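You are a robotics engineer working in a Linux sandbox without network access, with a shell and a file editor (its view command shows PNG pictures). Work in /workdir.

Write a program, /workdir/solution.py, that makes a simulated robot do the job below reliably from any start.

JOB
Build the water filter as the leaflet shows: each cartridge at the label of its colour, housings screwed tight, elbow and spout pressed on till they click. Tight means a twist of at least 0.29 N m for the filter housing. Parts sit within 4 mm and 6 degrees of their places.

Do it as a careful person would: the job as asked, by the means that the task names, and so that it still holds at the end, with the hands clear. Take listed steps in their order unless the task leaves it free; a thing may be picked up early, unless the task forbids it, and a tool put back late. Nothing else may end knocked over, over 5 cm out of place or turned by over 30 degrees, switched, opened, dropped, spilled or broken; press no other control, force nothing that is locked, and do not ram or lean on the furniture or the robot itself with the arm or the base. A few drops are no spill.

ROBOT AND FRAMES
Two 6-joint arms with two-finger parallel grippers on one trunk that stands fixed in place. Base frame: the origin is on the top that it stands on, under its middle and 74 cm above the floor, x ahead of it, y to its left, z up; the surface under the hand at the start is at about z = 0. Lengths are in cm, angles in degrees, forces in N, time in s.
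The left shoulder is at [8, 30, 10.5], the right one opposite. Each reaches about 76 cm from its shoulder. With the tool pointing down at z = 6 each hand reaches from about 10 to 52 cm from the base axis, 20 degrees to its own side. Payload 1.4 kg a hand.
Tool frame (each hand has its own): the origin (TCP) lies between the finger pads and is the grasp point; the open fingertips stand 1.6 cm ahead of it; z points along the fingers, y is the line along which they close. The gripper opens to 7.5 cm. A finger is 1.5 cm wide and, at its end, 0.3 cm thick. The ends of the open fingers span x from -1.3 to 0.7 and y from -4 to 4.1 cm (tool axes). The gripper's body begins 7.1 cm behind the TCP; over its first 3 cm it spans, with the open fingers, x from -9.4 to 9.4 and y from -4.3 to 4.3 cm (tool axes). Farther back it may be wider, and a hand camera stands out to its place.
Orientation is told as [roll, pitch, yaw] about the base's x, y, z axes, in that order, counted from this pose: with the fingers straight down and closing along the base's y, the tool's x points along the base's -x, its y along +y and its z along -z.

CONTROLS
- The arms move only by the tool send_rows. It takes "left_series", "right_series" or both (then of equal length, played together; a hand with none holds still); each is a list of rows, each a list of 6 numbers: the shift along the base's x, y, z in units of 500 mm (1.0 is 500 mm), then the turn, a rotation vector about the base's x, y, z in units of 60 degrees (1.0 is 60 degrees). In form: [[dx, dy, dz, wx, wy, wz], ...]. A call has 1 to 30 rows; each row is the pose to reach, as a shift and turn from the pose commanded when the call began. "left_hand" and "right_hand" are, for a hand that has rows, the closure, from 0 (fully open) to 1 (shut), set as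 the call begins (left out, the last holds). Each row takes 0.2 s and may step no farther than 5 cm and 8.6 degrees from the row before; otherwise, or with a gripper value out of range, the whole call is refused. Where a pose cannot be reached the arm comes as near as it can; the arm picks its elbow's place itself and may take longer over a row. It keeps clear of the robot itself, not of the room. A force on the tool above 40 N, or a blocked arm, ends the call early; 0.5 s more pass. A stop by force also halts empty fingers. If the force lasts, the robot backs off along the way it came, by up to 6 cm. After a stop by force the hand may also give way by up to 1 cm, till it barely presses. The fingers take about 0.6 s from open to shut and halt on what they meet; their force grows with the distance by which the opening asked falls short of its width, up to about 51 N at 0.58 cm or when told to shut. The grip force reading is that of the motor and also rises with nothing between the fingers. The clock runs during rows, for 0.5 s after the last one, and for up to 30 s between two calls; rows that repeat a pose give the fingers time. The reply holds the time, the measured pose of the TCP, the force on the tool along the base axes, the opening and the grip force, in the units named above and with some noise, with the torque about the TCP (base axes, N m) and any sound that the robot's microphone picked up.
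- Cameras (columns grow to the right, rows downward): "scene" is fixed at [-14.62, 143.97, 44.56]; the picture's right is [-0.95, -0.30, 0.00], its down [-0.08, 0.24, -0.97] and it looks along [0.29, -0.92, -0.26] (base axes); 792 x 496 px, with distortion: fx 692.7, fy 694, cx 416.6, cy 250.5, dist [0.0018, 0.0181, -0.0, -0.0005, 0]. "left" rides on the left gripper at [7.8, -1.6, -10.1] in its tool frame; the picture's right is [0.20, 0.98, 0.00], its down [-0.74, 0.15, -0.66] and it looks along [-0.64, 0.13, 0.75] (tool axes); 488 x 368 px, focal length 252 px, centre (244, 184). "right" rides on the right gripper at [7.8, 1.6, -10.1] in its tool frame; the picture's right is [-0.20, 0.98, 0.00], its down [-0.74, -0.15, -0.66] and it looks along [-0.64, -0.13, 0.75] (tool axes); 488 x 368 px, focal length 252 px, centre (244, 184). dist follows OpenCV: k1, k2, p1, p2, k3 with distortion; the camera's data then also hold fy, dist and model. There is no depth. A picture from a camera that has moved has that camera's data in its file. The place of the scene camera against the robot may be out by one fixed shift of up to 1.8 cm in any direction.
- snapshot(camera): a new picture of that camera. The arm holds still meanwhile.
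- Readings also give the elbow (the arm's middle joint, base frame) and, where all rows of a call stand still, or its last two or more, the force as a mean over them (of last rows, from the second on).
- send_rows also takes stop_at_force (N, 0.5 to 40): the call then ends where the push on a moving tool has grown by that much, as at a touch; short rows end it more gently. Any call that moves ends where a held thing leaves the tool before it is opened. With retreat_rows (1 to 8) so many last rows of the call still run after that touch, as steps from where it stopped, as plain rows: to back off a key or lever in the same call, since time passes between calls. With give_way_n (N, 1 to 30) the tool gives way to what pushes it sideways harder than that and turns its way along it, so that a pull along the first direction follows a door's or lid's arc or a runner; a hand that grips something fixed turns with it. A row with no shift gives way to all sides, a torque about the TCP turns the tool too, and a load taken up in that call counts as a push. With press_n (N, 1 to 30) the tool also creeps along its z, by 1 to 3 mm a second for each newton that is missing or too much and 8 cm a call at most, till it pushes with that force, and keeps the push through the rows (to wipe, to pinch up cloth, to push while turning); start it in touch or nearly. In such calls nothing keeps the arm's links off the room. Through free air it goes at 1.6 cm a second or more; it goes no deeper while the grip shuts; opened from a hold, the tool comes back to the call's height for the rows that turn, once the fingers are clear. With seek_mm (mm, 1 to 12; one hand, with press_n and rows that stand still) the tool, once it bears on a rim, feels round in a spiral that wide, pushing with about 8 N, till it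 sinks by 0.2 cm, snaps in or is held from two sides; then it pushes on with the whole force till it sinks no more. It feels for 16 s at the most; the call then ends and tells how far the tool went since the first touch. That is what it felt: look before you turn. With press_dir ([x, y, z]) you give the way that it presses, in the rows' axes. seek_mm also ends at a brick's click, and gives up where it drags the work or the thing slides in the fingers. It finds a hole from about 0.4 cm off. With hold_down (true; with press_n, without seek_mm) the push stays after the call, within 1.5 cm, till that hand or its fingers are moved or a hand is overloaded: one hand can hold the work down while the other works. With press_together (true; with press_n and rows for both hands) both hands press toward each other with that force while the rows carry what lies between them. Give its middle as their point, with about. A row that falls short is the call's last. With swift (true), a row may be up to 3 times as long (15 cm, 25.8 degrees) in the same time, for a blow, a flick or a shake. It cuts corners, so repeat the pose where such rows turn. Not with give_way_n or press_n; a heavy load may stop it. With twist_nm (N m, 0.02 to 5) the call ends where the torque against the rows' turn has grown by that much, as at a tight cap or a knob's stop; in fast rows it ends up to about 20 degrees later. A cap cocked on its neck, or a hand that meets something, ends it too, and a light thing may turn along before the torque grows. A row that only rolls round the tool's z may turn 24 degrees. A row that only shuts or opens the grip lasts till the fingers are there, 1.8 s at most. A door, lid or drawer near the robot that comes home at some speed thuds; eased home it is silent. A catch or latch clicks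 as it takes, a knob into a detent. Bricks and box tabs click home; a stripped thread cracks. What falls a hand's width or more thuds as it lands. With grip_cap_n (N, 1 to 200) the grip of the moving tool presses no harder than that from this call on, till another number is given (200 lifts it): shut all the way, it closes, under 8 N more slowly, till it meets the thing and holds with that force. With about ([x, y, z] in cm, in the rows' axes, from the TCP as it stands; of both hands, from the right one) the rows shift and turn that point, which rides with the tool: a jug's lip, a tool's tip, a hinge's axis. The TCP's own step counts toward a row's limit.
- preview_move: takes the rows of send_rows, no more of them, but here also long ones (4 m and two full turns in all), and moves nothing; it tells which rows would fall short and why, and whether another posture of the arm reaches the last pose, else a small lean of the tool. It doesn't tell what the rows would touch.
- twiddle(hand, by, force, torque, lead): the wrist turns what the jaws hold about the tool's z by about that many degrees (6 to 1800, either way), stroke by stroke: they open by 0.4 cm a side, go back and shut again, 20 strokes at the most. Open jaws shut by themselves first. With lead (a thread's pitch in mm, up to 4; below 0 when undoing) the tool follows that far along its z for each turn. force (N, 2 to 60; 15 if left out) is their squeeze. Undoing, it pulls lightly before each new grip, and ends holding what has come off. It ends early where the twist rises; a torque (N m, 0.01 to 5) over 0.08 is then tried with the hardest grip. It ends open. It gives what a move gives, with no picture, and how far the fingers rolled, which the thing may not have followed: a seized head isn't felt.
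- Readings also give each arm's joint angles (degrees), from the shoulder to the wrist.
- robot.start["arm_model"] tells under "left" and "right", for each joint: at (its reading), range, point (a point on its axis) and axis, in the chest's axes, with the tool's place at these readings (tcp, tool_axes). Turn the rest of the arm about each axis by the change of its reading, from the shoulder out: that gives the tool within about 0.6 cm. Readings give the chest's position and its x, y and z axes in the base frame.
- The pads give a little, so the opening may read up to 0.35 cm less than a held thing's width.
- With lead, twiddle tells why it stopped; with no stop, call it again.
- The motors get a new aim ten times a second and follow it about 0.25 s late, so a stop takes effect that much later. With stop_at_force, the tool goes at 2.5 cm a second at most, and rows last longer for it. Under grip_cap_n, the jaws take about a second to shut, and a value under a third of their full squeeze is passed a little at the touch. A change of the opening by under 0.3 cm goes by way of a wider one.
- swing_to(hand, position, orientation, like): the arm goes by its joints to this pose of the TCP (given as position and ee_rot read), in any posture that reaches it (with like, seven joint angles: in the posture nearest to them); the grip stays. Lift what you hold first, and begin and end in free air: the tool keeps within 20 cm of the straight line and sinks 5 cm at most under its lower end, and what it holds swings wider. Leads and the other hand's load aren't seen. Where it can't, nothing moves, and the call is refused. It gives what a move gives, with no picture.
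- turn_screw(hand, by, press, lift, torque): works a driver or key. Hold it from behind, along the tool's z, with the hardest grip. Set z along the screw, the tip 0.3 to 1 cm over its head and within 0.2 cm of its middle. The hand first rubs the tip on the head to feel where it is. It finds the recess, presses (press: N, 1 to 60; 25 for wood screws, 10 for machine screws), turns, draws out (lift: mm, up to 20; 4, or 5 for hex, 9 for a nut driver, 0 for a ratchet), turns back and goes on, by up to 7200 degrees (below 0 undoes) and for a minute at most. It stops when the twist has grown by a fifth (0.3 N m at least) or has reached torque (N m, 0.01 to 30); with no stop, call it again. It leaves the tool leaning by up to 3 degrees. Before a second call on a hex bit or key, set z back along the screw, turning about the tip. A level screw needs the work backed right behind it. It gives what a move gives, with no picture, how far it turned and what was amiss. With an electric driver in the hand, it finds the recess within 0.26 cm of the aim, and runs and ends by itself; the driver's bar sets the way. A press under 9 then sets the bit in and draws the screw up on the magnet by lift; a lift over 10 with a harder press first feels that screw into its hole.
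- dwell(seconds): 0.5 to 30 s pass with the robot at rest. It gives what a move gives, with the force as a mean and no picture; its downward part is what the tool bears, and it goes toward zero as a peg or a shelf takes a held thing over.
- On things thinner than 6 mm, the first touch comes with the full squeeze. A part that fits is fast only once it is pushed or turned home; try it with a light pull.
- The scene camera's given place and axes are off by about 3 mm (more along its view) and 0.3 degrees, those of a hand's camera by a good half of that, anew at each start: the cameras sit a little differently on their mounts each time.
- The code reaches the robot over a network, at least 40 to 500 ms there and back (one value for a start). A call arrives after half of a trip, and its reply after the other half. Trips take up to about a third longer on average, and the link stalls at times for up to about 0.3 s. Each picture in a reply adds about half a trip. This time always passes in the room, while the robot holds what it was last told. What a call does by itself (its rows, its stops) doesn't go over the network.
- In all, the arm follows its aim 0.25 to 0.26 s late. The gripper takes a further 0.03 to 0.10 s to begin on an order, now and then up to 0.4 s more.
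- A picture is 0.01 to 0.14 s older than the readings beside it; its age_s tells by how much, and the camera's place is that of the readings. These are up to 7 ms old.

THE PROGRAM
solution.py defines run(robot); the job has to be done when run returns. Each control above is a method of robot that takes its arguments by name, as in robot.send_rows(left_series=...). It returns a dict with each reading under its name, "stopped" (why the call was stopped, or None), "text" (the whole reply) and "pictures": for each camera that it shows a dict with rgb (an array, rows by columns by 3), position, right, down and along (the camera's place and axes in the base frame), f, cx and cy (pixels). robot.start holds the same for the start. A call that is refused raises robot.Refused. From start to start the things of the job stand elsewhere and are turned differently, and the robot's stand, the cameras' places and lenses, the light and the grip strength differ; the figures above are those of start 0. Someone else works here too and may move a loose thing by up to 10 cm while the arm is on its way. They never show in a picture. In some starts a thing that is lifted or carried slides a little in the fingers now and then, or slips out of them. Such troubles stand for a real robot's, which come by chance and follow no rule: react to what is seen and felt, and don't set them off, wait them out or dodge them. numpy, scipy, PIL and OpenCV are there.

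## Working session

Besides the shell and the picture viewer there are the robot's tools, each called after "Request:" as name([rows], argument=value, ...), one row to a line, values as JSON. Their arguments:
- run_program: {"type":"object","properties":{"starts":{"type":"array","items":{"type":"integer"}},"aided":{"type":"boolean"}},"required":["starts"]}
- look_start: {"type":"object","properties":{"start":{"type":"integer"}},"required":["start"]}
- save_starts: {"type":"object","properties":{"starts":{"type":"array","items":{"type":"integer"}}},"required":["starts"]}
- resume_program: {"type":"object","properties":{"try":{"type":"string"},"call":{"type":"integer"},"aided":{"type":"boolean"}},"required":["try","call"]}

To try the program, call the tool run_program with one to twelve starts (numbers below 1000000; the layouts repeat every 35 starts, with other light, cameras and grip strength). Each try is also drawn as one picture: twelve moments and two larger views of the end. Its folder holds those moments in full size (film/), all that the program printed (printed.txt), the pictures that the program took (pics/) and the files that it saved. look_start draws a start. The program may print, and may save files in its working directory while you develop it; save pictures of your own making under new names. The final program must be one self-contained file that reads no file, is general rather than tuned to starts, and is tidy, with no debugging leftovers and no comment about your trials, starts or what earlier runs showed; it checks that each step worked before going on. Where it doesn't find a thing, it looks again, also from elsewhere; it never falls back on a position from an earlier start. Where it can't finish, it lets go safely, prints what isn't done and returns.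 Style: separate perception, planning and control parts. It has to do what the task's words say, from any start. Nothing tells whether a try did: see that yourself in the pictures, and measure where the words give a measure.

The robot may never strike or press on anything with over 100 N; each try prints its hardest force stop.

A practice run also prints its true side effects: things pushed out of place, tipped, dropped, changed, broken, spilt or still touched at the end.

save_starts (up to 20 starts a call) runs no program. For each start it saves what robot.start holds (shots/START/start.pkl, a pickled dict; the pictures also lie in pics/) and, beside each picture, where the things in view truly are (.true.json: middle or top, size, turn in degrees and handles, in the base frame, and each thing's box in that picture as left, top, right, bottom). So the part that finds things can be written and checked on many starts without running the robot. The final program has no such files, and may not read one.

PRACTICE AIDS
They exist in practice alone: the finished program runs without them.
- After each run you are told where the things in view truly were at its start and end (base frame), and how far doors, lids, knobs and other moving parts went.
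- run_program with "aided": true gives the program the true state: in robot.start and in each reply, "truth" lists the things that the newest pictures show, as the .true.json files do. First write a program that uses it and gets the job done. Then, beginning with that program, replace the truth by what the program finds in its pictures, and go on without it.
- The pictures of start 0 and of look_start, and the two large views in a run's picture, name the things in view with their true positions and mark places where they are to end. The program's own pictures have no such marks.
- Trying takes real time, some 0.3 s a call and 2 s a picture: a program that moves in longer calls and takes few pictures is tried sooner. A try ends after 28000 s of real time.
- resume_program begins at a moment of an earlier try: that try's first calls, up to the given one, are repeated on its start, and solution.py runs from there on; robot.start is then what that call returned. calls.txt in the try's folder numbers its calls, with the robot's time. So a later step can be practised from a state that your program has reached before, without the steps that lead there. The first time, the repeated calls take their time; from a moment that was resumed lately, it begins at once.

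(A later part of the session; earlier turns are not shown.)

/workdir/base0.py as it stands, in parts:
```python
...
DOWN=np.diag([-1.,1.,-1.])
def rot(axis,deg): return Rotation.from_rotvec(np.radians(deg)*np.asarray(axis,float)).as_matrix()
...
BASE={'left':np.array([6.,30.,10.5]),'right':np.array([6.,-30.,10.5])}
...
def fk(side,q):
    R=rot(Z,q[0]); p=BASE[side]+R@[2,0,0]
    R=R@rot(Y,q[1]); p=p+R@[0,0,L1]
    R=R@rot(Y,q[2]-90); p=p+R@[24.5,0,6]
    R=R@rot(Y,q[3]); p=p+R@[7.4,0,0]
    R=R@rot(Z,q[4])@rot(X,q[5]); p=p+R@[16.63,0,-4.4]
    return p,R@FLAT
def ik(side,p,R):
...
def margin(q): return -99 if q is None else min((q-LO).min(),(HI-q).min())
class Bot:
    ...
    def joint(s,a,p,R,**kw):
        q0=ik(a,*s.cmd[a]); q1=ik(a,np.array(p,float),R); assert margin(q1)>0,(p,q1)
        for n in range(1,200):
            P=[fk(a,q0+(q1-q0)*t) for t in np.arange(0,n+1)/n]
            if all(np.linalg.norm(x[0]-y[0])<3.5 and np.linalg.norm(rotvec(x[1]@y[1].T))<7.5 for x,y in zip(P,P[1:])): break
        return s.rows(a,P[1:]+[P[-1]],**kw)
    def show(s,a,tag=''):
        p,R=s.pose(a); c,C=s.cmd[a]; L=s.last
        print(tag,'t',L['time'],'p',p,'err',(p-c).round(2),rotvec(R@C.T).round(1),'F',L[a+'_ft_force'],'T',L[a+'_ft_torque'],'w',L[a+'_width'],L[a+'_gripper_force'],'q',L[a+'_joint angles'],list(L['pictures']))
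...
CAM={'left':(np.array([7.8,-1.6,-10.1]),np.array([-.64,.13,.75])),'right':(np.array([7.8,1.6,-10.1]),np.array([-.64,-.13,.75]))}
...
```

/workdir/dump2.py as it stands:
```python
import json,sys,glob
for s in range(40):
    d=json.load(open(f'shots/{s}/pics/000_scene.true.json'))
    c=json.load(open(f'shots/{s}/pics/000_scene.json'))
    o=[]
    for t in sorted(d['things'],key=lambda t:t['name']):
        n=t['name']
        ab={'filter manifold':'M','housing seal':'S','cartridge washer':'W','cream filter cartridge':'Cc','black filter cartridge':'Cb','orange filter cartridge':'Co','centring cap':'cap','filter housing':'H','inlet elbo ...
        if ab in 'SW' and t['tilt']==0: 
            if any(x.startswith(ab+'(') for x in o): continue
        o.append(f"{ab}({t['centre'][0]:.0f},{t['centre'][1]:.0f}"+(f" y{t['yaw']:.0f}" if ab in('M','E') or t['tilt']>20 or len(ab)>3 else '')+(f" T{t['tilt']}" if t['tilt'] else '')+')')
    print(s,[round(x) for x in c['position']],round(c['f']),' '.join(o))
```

Request:
run_program(starts=[0], aided=true)

```text
start 0: the program ran to its end; ended at 27 s after 29 calls; force stops 0; side effects: none; picture: runs/003_start0/film.png
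truly, at the start (base frame, cm): filter manifold middle [33.5, 16.0, 4.1], turned -90.0 degrees; housing seal middle [25.5, 39.5, 1.7], turned -90.0 degrees; cartridge washer middle [45.0, 23.5, 1.6], turned -90.0 degrees; cream filter cartridge middle [32.8, 55.4, 4.7], turned 103.0 degrees; centring cap middle [12.3, 20.2, 0.9], turned 179.0 degrees; housing seal middle [35.0, 39.5, 1.7], turned -90.0 degrees; cartridge washer middle [45.0, 16.0, 1.6], turned -90.0 degrees; black filter cartridge middle [41.7, 63.4, 1.9], turned 0.0 degrees; centring cap middle [29.3, -21.7, 1.6], turned 90.0 degrees; housing seal middle [44.5, 39.5, 1.7], turned -90.0 degrees; cartridge washer middle [45.0, 8.5, 1.6], turned -90.0 degrees; orange filter cartridge middle [25.7, 56.6, 4.7], turned -173.0 degrees; centring cap middle [49.6, -9.5, 1.6], turned 101.0 degrees; filter housing middle [17.3, -8.6, 6.1], turned -75.0 degrees; filter housing middle [30.6, -7.7, 6.4], turned 26.0 degrees; filter housing middle [46.7, -18.2, 6.4], turned -147.0 degrees
truly, at the end (base frame, cm): filter manifold middle [33.5, 15.9, 4.1], turned -90.0 degrees; housing seal middle [25.5, 39.5, 1.7], turned -90.0 degrees; cartridge washer middle [45.0, 23.5, 1.6], turned -90.0 degrees; cream filter cartridge middle [32.8, 55.4, 4.7], turned 103.0 degrees; centring cap middle [12.3, 20.2, 0.9], turned 179.0 degrees; housing seal middle [35.0, 39.5, 1.7], turned -90.0 degrees; cartridge washer middle [45.0, 16.0, 1.6], turned -90.0 degrees; black filter cartridge middle [41.7, 63.4, 1.9], turned 0.0 degrees; centring cap middle [29.3, -21.7, 1.6], turned 90.0 degrees; housing seal middle [44.5, 39.5, 1.7], turned -90.0 degrees; cartridge washer middle [45.0, 8.5, 1.6], turned -90.0 degrees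; orange filter cartridge middle [25.7, 56.6, 4.7], turned -173.0 degrees; centring cap middle [49.6, -9.5, 1.6], turned 101.0 degrees; filter housing middle [30.6, -7.7, 6.4], turned 26.0 degrees; filter housing middle [46.7, -18.2, 6.4], turned -147.0 degrees; inlet elbow middle [43.0, 33.4, 2.4], turned -17.0 degrees
': -147.0, 'tilt': 0, 'foot_top_z': [0.7, 12.2]}, {'name': 'inlet elbow', 'centre': [43.0, 33.4, 2.4], 'size': [3.5, 2.3, 3.4], 'yaw': -17.0, 'tilt': 0, 'foot_top_z': [0.7, 4.1]}]
 t 26.8 p [27.8  11.15 10.  ] err [-0.25  0.31  0.35] [0.1 0.3 0.7] F [-2.5, 2.8, -1.5] T [0.0, -0.01, 0.04] w 7.52 0.0 q [39.3, 13.4, 0.0, 95.3, 71.5, 89.9, 10.0] []
[{'name': 'filter manifold', 'centre': [33.5, 15.9, 4.1], 'size': [33.0, 10.4, 6.8], 'yaw': -90.0, 'tilt': 0, 'foot_top_z': [0.7, 7.5]}, {'name': 'housing seal', 'centre': [25.5, 39.5, 1.7], 'size': [5.8, 5.8, 0.5], 'yaw': -90.0, 'tilt': 0, 'foot_top_z': [1.4, 1.9]}, {'name': 'cartridge washer', 'centre': [45.0, 23.5, 1.6], 'size': [2.8, 2.7, 0.4], 'yaw': -90.0, 'tilt': 0, 'foot_top_z': [1.4, 1.9]}, {'name': 'cream filter cartridge', 'centre': [32.8, 55.4, 4.7], 'size': [3.8, 3.8, 8.0], 'yaw': 103.0, 'tilt': 0, 'foot_top_z': [0.7, 8.7]}, {'name': 'centring cap', 'centre': [12.3, 20.2, 0.9], 'size': [4.6, 4.6, 1.8], 'yaw': 179.0, 'tilt': 0, 'foot_top_z': [0.0, 1.8]}, {'name': 'housing seal', 'centre': [35.0, 39.5, 1.7], 'size': [5.8, 5.8, 0.5], 'yaw': -90.0, 'tilt': 0, 'foot_top_z': [1.4, 1.9]}, {'name': 'cartridge washer', 'centre': [45.0, 16.0, 1.6], 'size': [2.8, 2.7, 0.4], 'yaw': -90.0, 'tilt': 0, 'foot_top_z': [1.4, 1.9]}, {'name': 'black filter cartridge', 'centre': [41.7, 63.4, 1.9], 'size': [3.8, 3.8, 8.0], 'yaw': 0.0, 'tilt': 90, 'foot_top_z': [-0.6, 4.4]}, {'name': 'centring cap', 'centre': [29.3, -21.7, 1.6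], 'size': [4.6, 4.6, 1.8], 'yaw': 90.0, 'tilt': 0, 'foot_top_z': [0.7, 2.5]}, {'name': 'housing seal', 'centre': [44.5, 39.5, 1.7], 'size': [5.8, 5.8, 0.5], 'yaw': -90.0, 'tilt': 0, 'foot_top_z': [1.4, 1.9]}, {'name': 'cartridge washer', 'centre': [45.0, 8.5, 1.6], 'size': [2.8, 2.7, 0.4], 'yaw': -90.0, 'tilt': 0, 'foot_top_z': [1.4, 1.9]}, {'name': 'orange filter cartridge', 'centre': [25.7, 56.6, 4.7], 'size': [3.8, 3.8, 8.0], 'yaw': -173.0, 'tilt': 0, 'foot_top_z': [0.7, 8.7]}, {'name': 'centring cap', 'centre': [49.6, -9.5, 1.6], 'size': [4.6, 4.6, 1.8], 'yaw': 101.0, 'tilt': 0, 'foot_top_z': [0.7, 2.5]}, {'name': 'filter housing', 'centre': [30.6, -7.7, 6.4], 'size': [5.6, 5.6, 11.4], 'yaw': 26.0, 'tilt': 0, 'foot_top_z': [0.7, 12.2]}, {'name': 'filter housing', 'centre': [46.7, -18.2, 6.4], 'size': [5.6, 5.6, 11.4], 'yaw': -147.0, 'tilt': 0, 'foot_top_z': [0.7, 12.2]}, {'name': 'inlet elbow', 'centre': [43.0, 33.4, 2.4], 'size': [3.5, 2.3, 3.4], 'yaw': -17.0, 'tilt': 0, 'foot_top_z': [0.7, 4.1]}]
```

```bash
cd /workdir; ls runs/003_start0 runs/003_start0/pics; grep -v "^\[{" runs/003_start0/printed.txt | cut -c1-400; cat runs/003_start0/calls.txt | cut -c1-150 | head -12
cat > mont.py <<'E'
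import sys
from PIL import Image
def mont(files,out,cols=2,scale=1.0,flip=False):
    ims=[Image.open(f).convert('RGB') if isinstance(f,str) else Image.fromarray(f) for f in files]
    if flip: ims=[i.rotate(180) for i in ims]
    ims=[i.resize((int(i.width*scale),int(i.height*scale)),Image.LANCZOS) for i in ims]
    w=max(i.width for i in ims);h=max(i.height for i in ims)
    W=Image.new('RGB',(w*cols,h*((len(ims)+cols-1)//cols)))
    for k,i in enumerate(ims): W.paste(i,((k%cols)*w,(k//cols)*h))
    W.save(out)
if __name__=='__main__':
    mont(sys.argv[5:],sys.argv[1],int(sys.argv[2]),float(sys.argv[3]),int(sys.argv[4]))
E
python3 mont.py v/a.png 2 1.7 1 $(ls runs/003_start0/pics/*left.png | sed -n 3,8p)
```

```text
runs/003_start0:
calls.txt
film
film.png
pics
printed.txt
snap001_scene_.pkl
snap002_left_.pkl
snap003_left_.pkl
snap004_left_.pkl
snap005_left_.pkl
snap006_left_.pkl
snap007_left_.pkl
snap008_left_.pkl
snap009_left_.pkl
snap010_left_.pkl
snap011_left_.pkl
snap012_left_.pkl
snap013_left_.pkl
snap014_left_.pkl
solution.py

runs/003_start0/pics:
000_left.json
000_left.png
000_right.json
000_right.png
000_scene.json
000_scene.png
003_scene.json
003_scene.png
005_left.json
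005_left.png
007_left.json
007_left.png
010_left.json
010_left.png
012_left.json
012_left.png
014_left.json
014_left.png
017_left.json
017_left.png
019_left.json
019_left.png
021_left.json
021_left.png
024_left.json
024_left.png
026_left.json
026_left.png
028_left.json
028_left.png
031_left.json
031_left.png
033_left.json
033_left.png
['Refused', 'start']
time: 1.7
left_position: [40.02, 29.86, 21.89]
left_ee_rot: [-0.1, -29.5, 0.1]
left_ft_force: [4.3, -0.2, 3.8]
left_ft_torque: [-0.01, 0.08, 0.05]
left_width: 7.52
left_gripper_force: 0.1
left_joint angles: [0.2, 0.4, 0.0, 84.6, 65.5, 90.0, 0.3]
left_elbow: [8.16, 29.9, 36.98]
right_position: [39.76, -29.52, 12.07]
right_ee_rot: [0.3, 1.6, 0.0]
right_ft_force: [0.8, -0.5, -0.4]
right_ft_torque: [0.01, -0.02, 0.02]
right_width: 7.48
right_gripper_force: 0.0
right_joint angles: [0.6, 26.2, 0.0, 73.5, 81.9, 89.7, 0.5]
right_elbow: [19.72, -29.63, 34.23]
left joints allow a turn about the tool's z of: [120.0, -120.0]
chest position: [0.0, 0.02, 10.48]
chest axes: [[1.0, 0.0, 0.0], [0.0, 1.0, 0.0], [0.0, 0.0, 1.0]]
 t 1.7 p [40.02 29.86 21.89] err [ 0.02 -0.14 -0.11] [-0.1  0.5  0.1] F [4.3, -0.2, 3.8] T [-0.01, 0.08, 0.05] w 7.52 0.1 q [0.2, 0.4, 0.0, 84.6, 65.5, 90.0, 0.3] []
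 t 3.3 p [ 40.02 -29.87  21.83] err [ 0.02  0.13 -0.17] [ 0.3  0.5 -0.1] F [3.6, 1.1, 3.5] T [-0.02, 0.06, -0.02] w 7.48 0.0 q [0.1, 0.2, 0.0, 85.0, 65.3, 89.9, 0.3] []
 t 4.8 p [40.08 20.7  19.01] err [-0.03  0.01 -0.09] [0.1 0.4 0.2] F [-0.1, 0.5, 0.9] T [0.01, 0.02, -0.01] w 7.52 0.1 q [14.4, -3.3, 0.0, 96.9, 51.9, 86.8, -4.5] []
 t 6.8 p [52.81 27.37 20.43] err [-0.19 -0.07  0.15] [-0.   0.6  0. ] F [-4.4, 0.0, -2.6] T [-0.01, 0.01, 0.02] w 7.52 0.0 q [1.4, 10.0, 0.0, 87.1, 33.8, 83.4, -5.5] []
 t 8.4 p [53.04 18.67 20.37] err [-0.22  0.15  0.09] [-0.1  0.  -0.1] F [-0.2, -1.1, 0.2] T [0.04, 0.04, 0.02] w 7.52 0.1 q [11.8, 12.9, 0.0, 84.1, 33.3, 83.7, -5.3] []
 t 10.0 p [53.5   8.33 20.47] err [-0.02 -0.2   0.19] [-0.1 -0.3 -0.2] F [-4.6, 2.3, -2.9] T [-0.01, -0.04, -0.05] w 7.52 0.1 q [24.4, 21.4, 0.0, 72.9, 35.4, 89.4, -0.6] []
 t 12.3 p [49.19 27.05 15.85] err [ 0.4  -0.25  0.48] [-0.1 -1.2  0.2] F [0.3, -0.5, 1.1] T [0.07, -0.01, 0.05] w 7.52 0.1 q [3.4, 21.8, 0.0, 72.0, 60.1, 87.3, -5.7] []
 t 14.0 p [49.08 18.04 15.72] err [ 0.06 -0.2   0.35] [-0.1 -0.3 -0.2] F [-5.0, 1.2, -3.5] T [-0.01, -0.08, 0.01] w 7.52 0.1 q [15.2, 26.5, 0.0, 65.4, 62.9, 87.8, -4.5] []
 t 15.5 p [48.04  8.77 12.64] err [-0.06 -0.03  0.41] [-0.3 -0.2 -0.3] F [-5.8, 2.0, -2.7] T [-0.01, 0.02, -0.04] w 7.52 0.1 q [26.7, 46.6, 0.0, 37.8, 80.2, 90.2, 1.4] []
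taken dict_keys(['stopped', 'text', 'taken', 'truth', 'pictures'])
 t 17.3 p [36.28  6.29 11.7 ] err [ 0.27  0.01 -0.06] [0.1 0.4 0.1] F [4.7, -2.3, 1.1] T [-0.01, 0.02, -0.03] w 7.52 0.0 q [38.0, 24.0, 0.0, 76.3, 68.0, 90.5, 3.0] []
 t 20.0 p [38.88 32.09  6.1 ] err [ 0.24 -0.04 -0.05] [0.2 0.1 0.3] F [3.0, 0.7, 0.8] T [0.0, -0.02, 0.05] w 7.52 0.1 q [-3.1, 23.7, 0.0, 90.5, 65.9, 90.2, -2.8] []
 t 21.6 p [31.38 36.73  6.05] err [ 0.18  0.04 -0.1 ] [-0.   0.3 -0.6] F [5.5, 1.3, 1.6] T [-0.03, 0.05, -0.08] w 7.52 0.0 q [-15.5, 9.6, 0.0, 109.0, 61.7, 90.1, 3.9] []
 t 23.7 p [27.97 24.08  9.69] err [0.16 0.21 0.04] [0.2 0.  0.3] F [2.6, -0.8, -0.3] T [0.01, -0.04, 0.03] w 7.52 0.0 q [15.9, 0.3, 0.0, 110.7, 69.0, 90.2, -3.8] []
 t 25.3 p [25.08 17.55 12.53] err [-0.15  0.3  -0.12] [ 0.3  0.5 -0.2] F [-0.3, 0.1, -1.5] T [0.01, -0.03, -0.03] w 7.52 0.1 q [31.0, 0.3, 0.0, 104.4, 76.0, 90.0, 10.8] []
 t 26.8 p [27.8  11.15 10.  ] err [-0.25  0.31  0.35] [0.1 0.3 0.7] F [-2.5, 2.8, -1.5] T [0.0, -0.01, 0.04] w 7.52 0.0 q [39.3, 13.4, 0.0, 95.3, 71.5, 89.9, 10.0] []
1 1.7 s send_rows
2 3.3 s send_rows
3 3.4 s snapshot
4 4.8 s send_rows
5 4.9 s snapshot
6 6.8 s send_rows
7 6.9 s snapshot
8 8.4 s send_rows
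9 8.5 s snapshot
10 10.0 s send_rows
11 10.1 s snapshot
12 12.3 s send_rows
```

View /workdir/v/a.png

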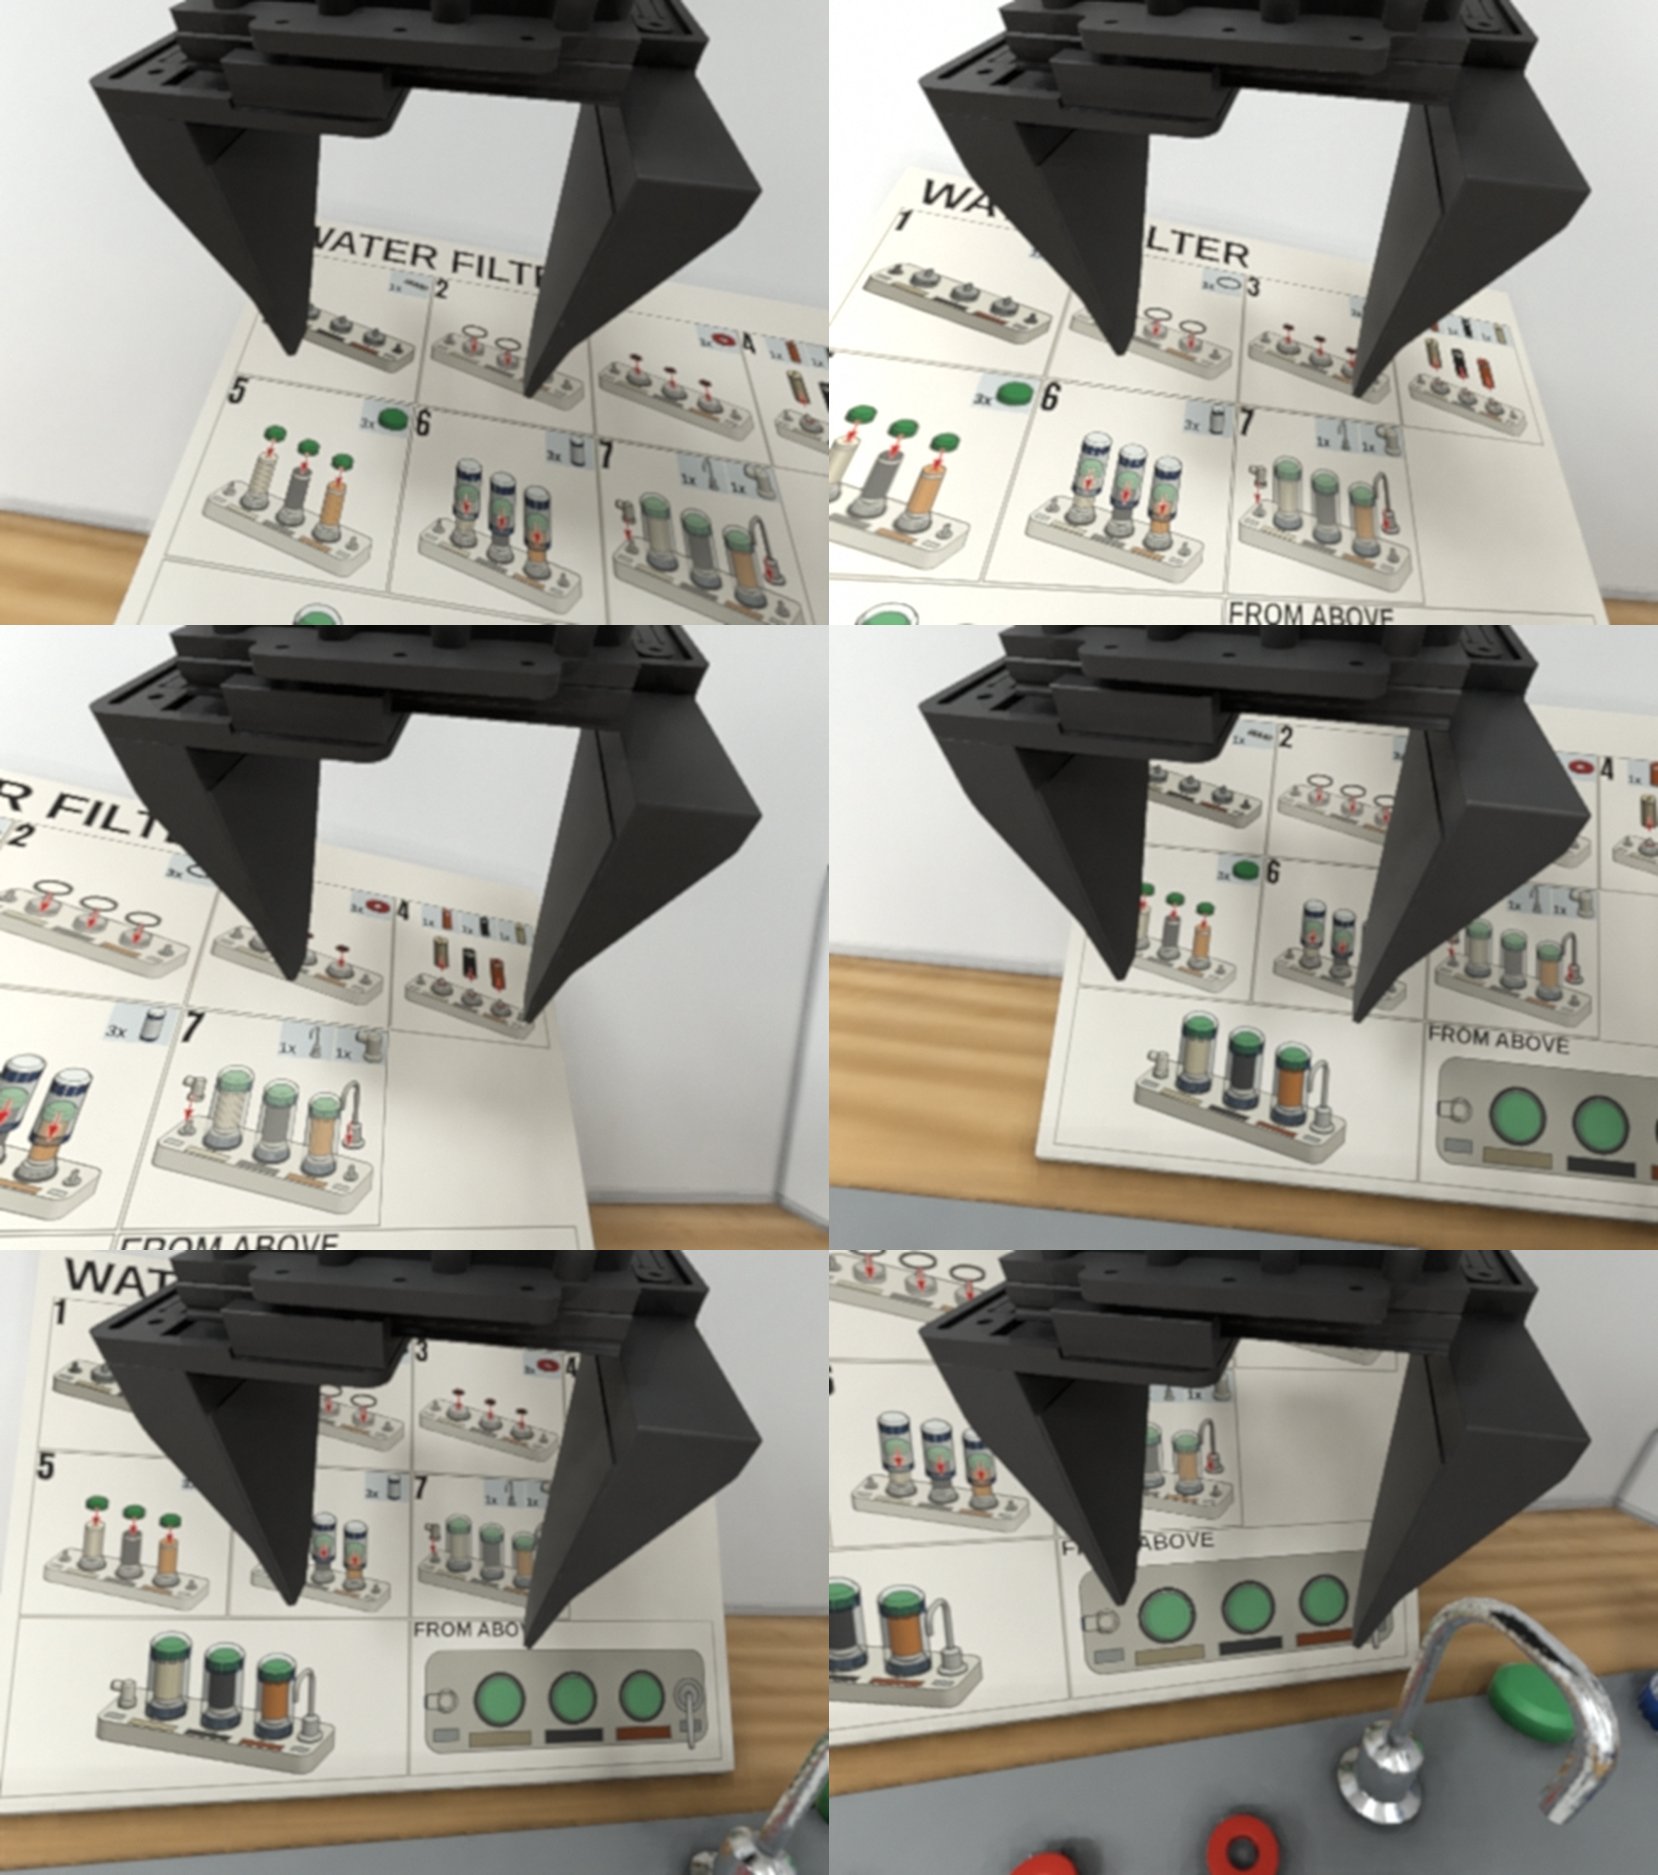

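```bash
cd /workdir; python3 mont.py v/a.png 2 1.7 1 $(ls runs/003_start0/pics/*left.png | sed -n 9,14p)
```

```text
(no output)
```

View /workdir/v/a.png

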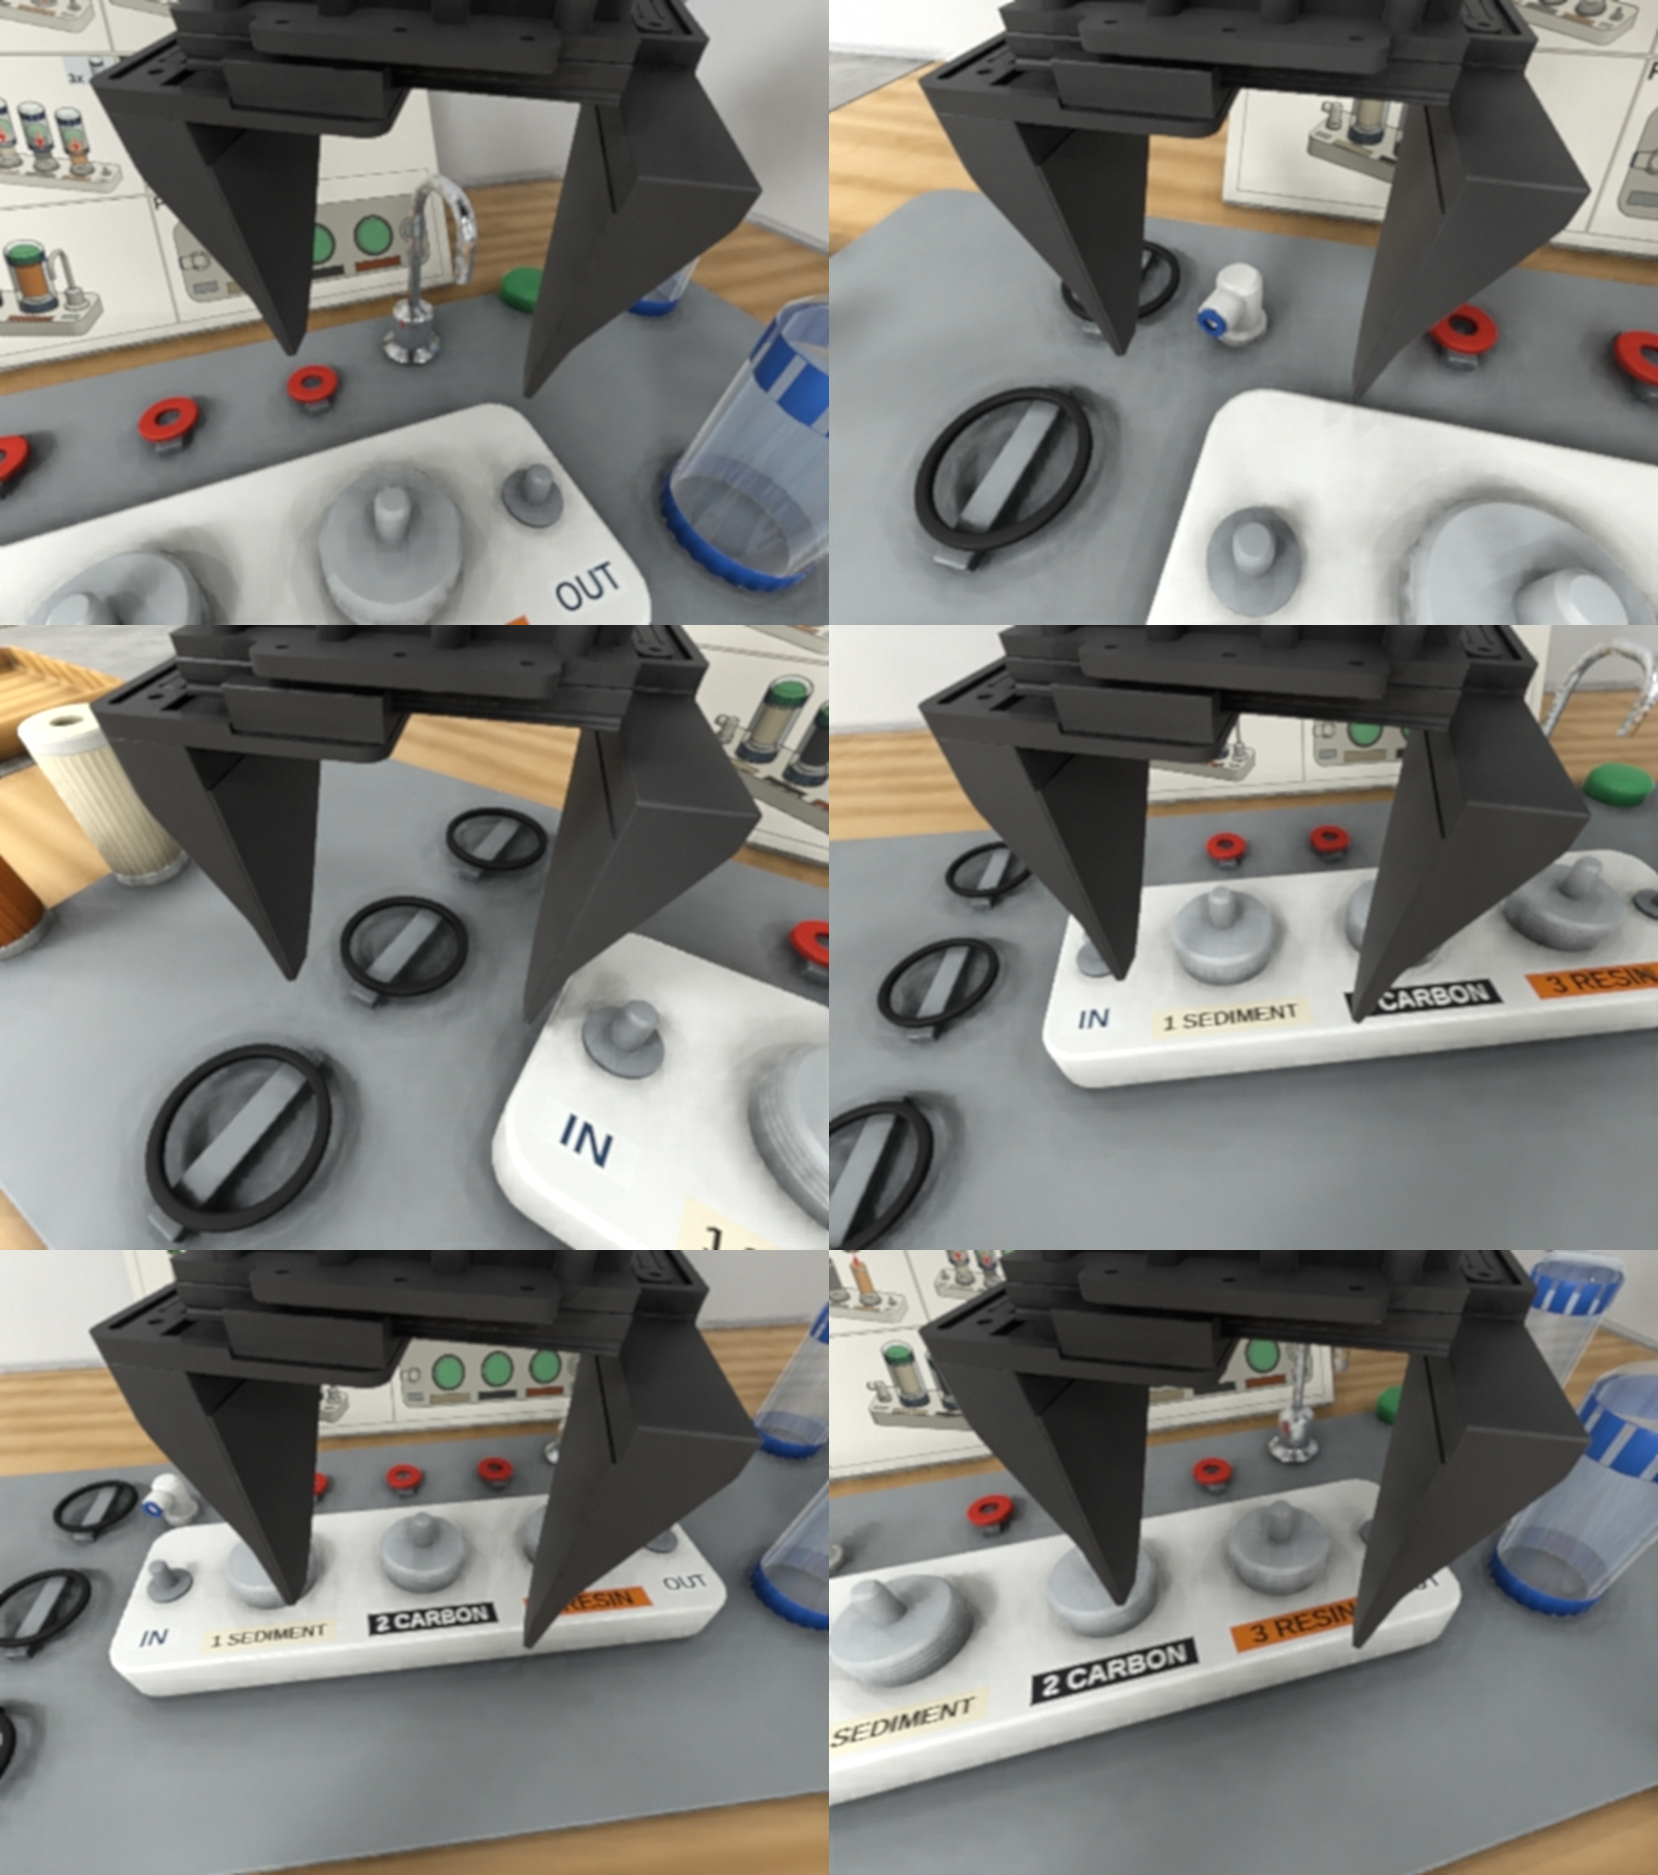

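View /workdir/runs/003_start0/film.png

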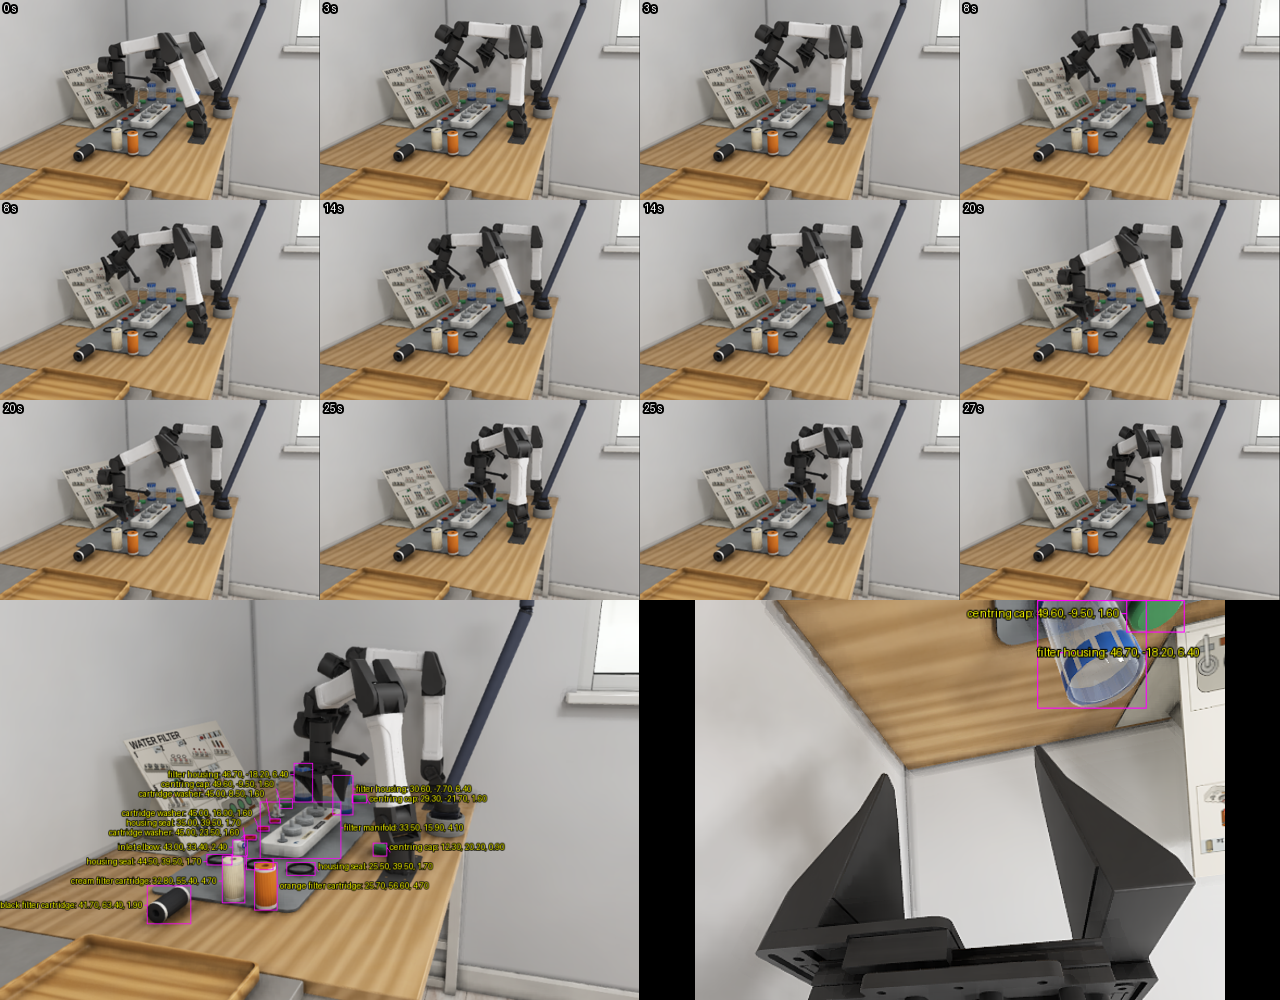

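```bash
cd /workdir
cat > e2.py <<'E'
def run(robot):
    import time
    b=Bot(robot); rng=np.random.default_rng(int(abs(robot.start['left_position'][2]*1000)))
    T=robot.start['truth']; M=[t for t in T if 'manifold' in t['name']][0]
    c=np.array(M['centre']); u=rot(Z,M['yaw'])@X
    data=[]
    def rec(a,tag,cam=None):
        d=robot.snapshot(camera=cam or a)
        data.append(dict(tag=tag,arm=a,cam=cam or a,read={k:v for k,v in b.last.items() if k!='pictures'},cmd=dict(b.cmd),pic=d['pictures'][cam or a],truth=d['truth']))
    home={a:np.array([0,-25,88,85,0,0.]) for a in BASE}
    for a in BASE:
        q=ik(a,*b.cmd[a]); q[1]-=15; q[2]-=12
        b.joint(a,*fk(a,q)); b.joint(a,*fk(a,home[a]),hand=1.0)
    rec('left','scene','scene')
    for a in BASE:
        sg=1 if a=='left' else -1
        for q in [(55,-22,104,86,0,0),(15,-22,104,86,0,0),(-25,-22,104,86,0,0),(-60,-22,104,86,0,0),(-30,0,80,86,15,100),(35,0,80,86,15,100),(-5,0,80,86,-15,-100)]:
            q=np.array(q,float)*[sg,1,1,1,sg,sg]
            b.joint(a,*fk(a,q)); b.show(a); rec(a,'survey')
        n=0; tries=0
        while n<12 and tries<20000:
            tries+=1
            t=c+u*rng.uniform(-8,8); d=t-BASE[a]
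            yaw=np.degrees(np.arctan2(d[1],d[0]))+rng.uniform(-90,90); tilt=rng.uniform(-30,40)
            R=rot(Z,yaw)@rot(Y,-tilt)@DOWN; dist=rng.uniform(19,30)
            p=t-R@(CAM[a][0]+dist*np.array([-.37,0,.93]))
            q=ik(a,p,R)
            if margin(q)<3 or p[2]<16.5 or p[0]>42 or np.hypot(*p[:2])<20 or abs(q[0])>70 or q[2]>130: continue
            q0=ik(a,*b.cmd[a])
            if min(fk(a,q0+(q-q0)*s)[0][2] for s in np.linspace(0,1,9))<16: continue
            b.joint(a,p,R); b.show(a); rec(a,'man'); n+=1
        b.joint(a,*fk(a,home[a]))
    pickle.dump(data,open('data.pkl','wb'))
E
cat base0.py e2.py > solution.py; python3 -c "
from base0 import *
np.set_printoptions(precision=2,suppress=True)
for q in [(0,-25,88,85,0,0),(0,10,63,80,0,0),(55,-22,104,86,0,0),(15,-22,104,86,0,0),(-25,-22,104,86,0,0),(-60,-22,104,86,0,0),(-30,0,80,86,15,100),(35,0,80,86,15,100),(-5,0,80,86,-15,-100)]:
    p,R=fk('left',q); print(p,p+R@CAM['left'][0],R@CAM['left'][1])
"
```

```text
[24.95 30.   28.19] [12.98 28.4  32.62] [ 0.94  0.13 -0.3 ]
[41.25 30.   25.99] [29.71 28.4  31.45] [ 0.91  0.13 -0.38]
[15.31 43.29 19.91] [11.04 34.41 28.17] [ 0.34  0.72 -0.6 ]
[21.68 34.2  19.91] [12.69 30.14 28.17] [ 0.72  0.33 -0.6 ]
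[20.71 23.14 19.91] [11.21 25.8  28.17] [ 0.76 -0.21 -0.6 ]
[14.11 15.95 19.91] [ 7.86 23.57 28.17] [ 0.5  -0.61 -0.6 ]
[37.29 21.74 25.57] [37.17 27.67 36.98] [-0.02 -0.49 -0.86]
[26.71 54.87 25.57] [21.29 57.26 36.98] [ 0.44 -0.22 -0.86]
[36.37 18.82 25.57] [36.  14.3 37.6] [ 0.02  0.39 -0.91]
```

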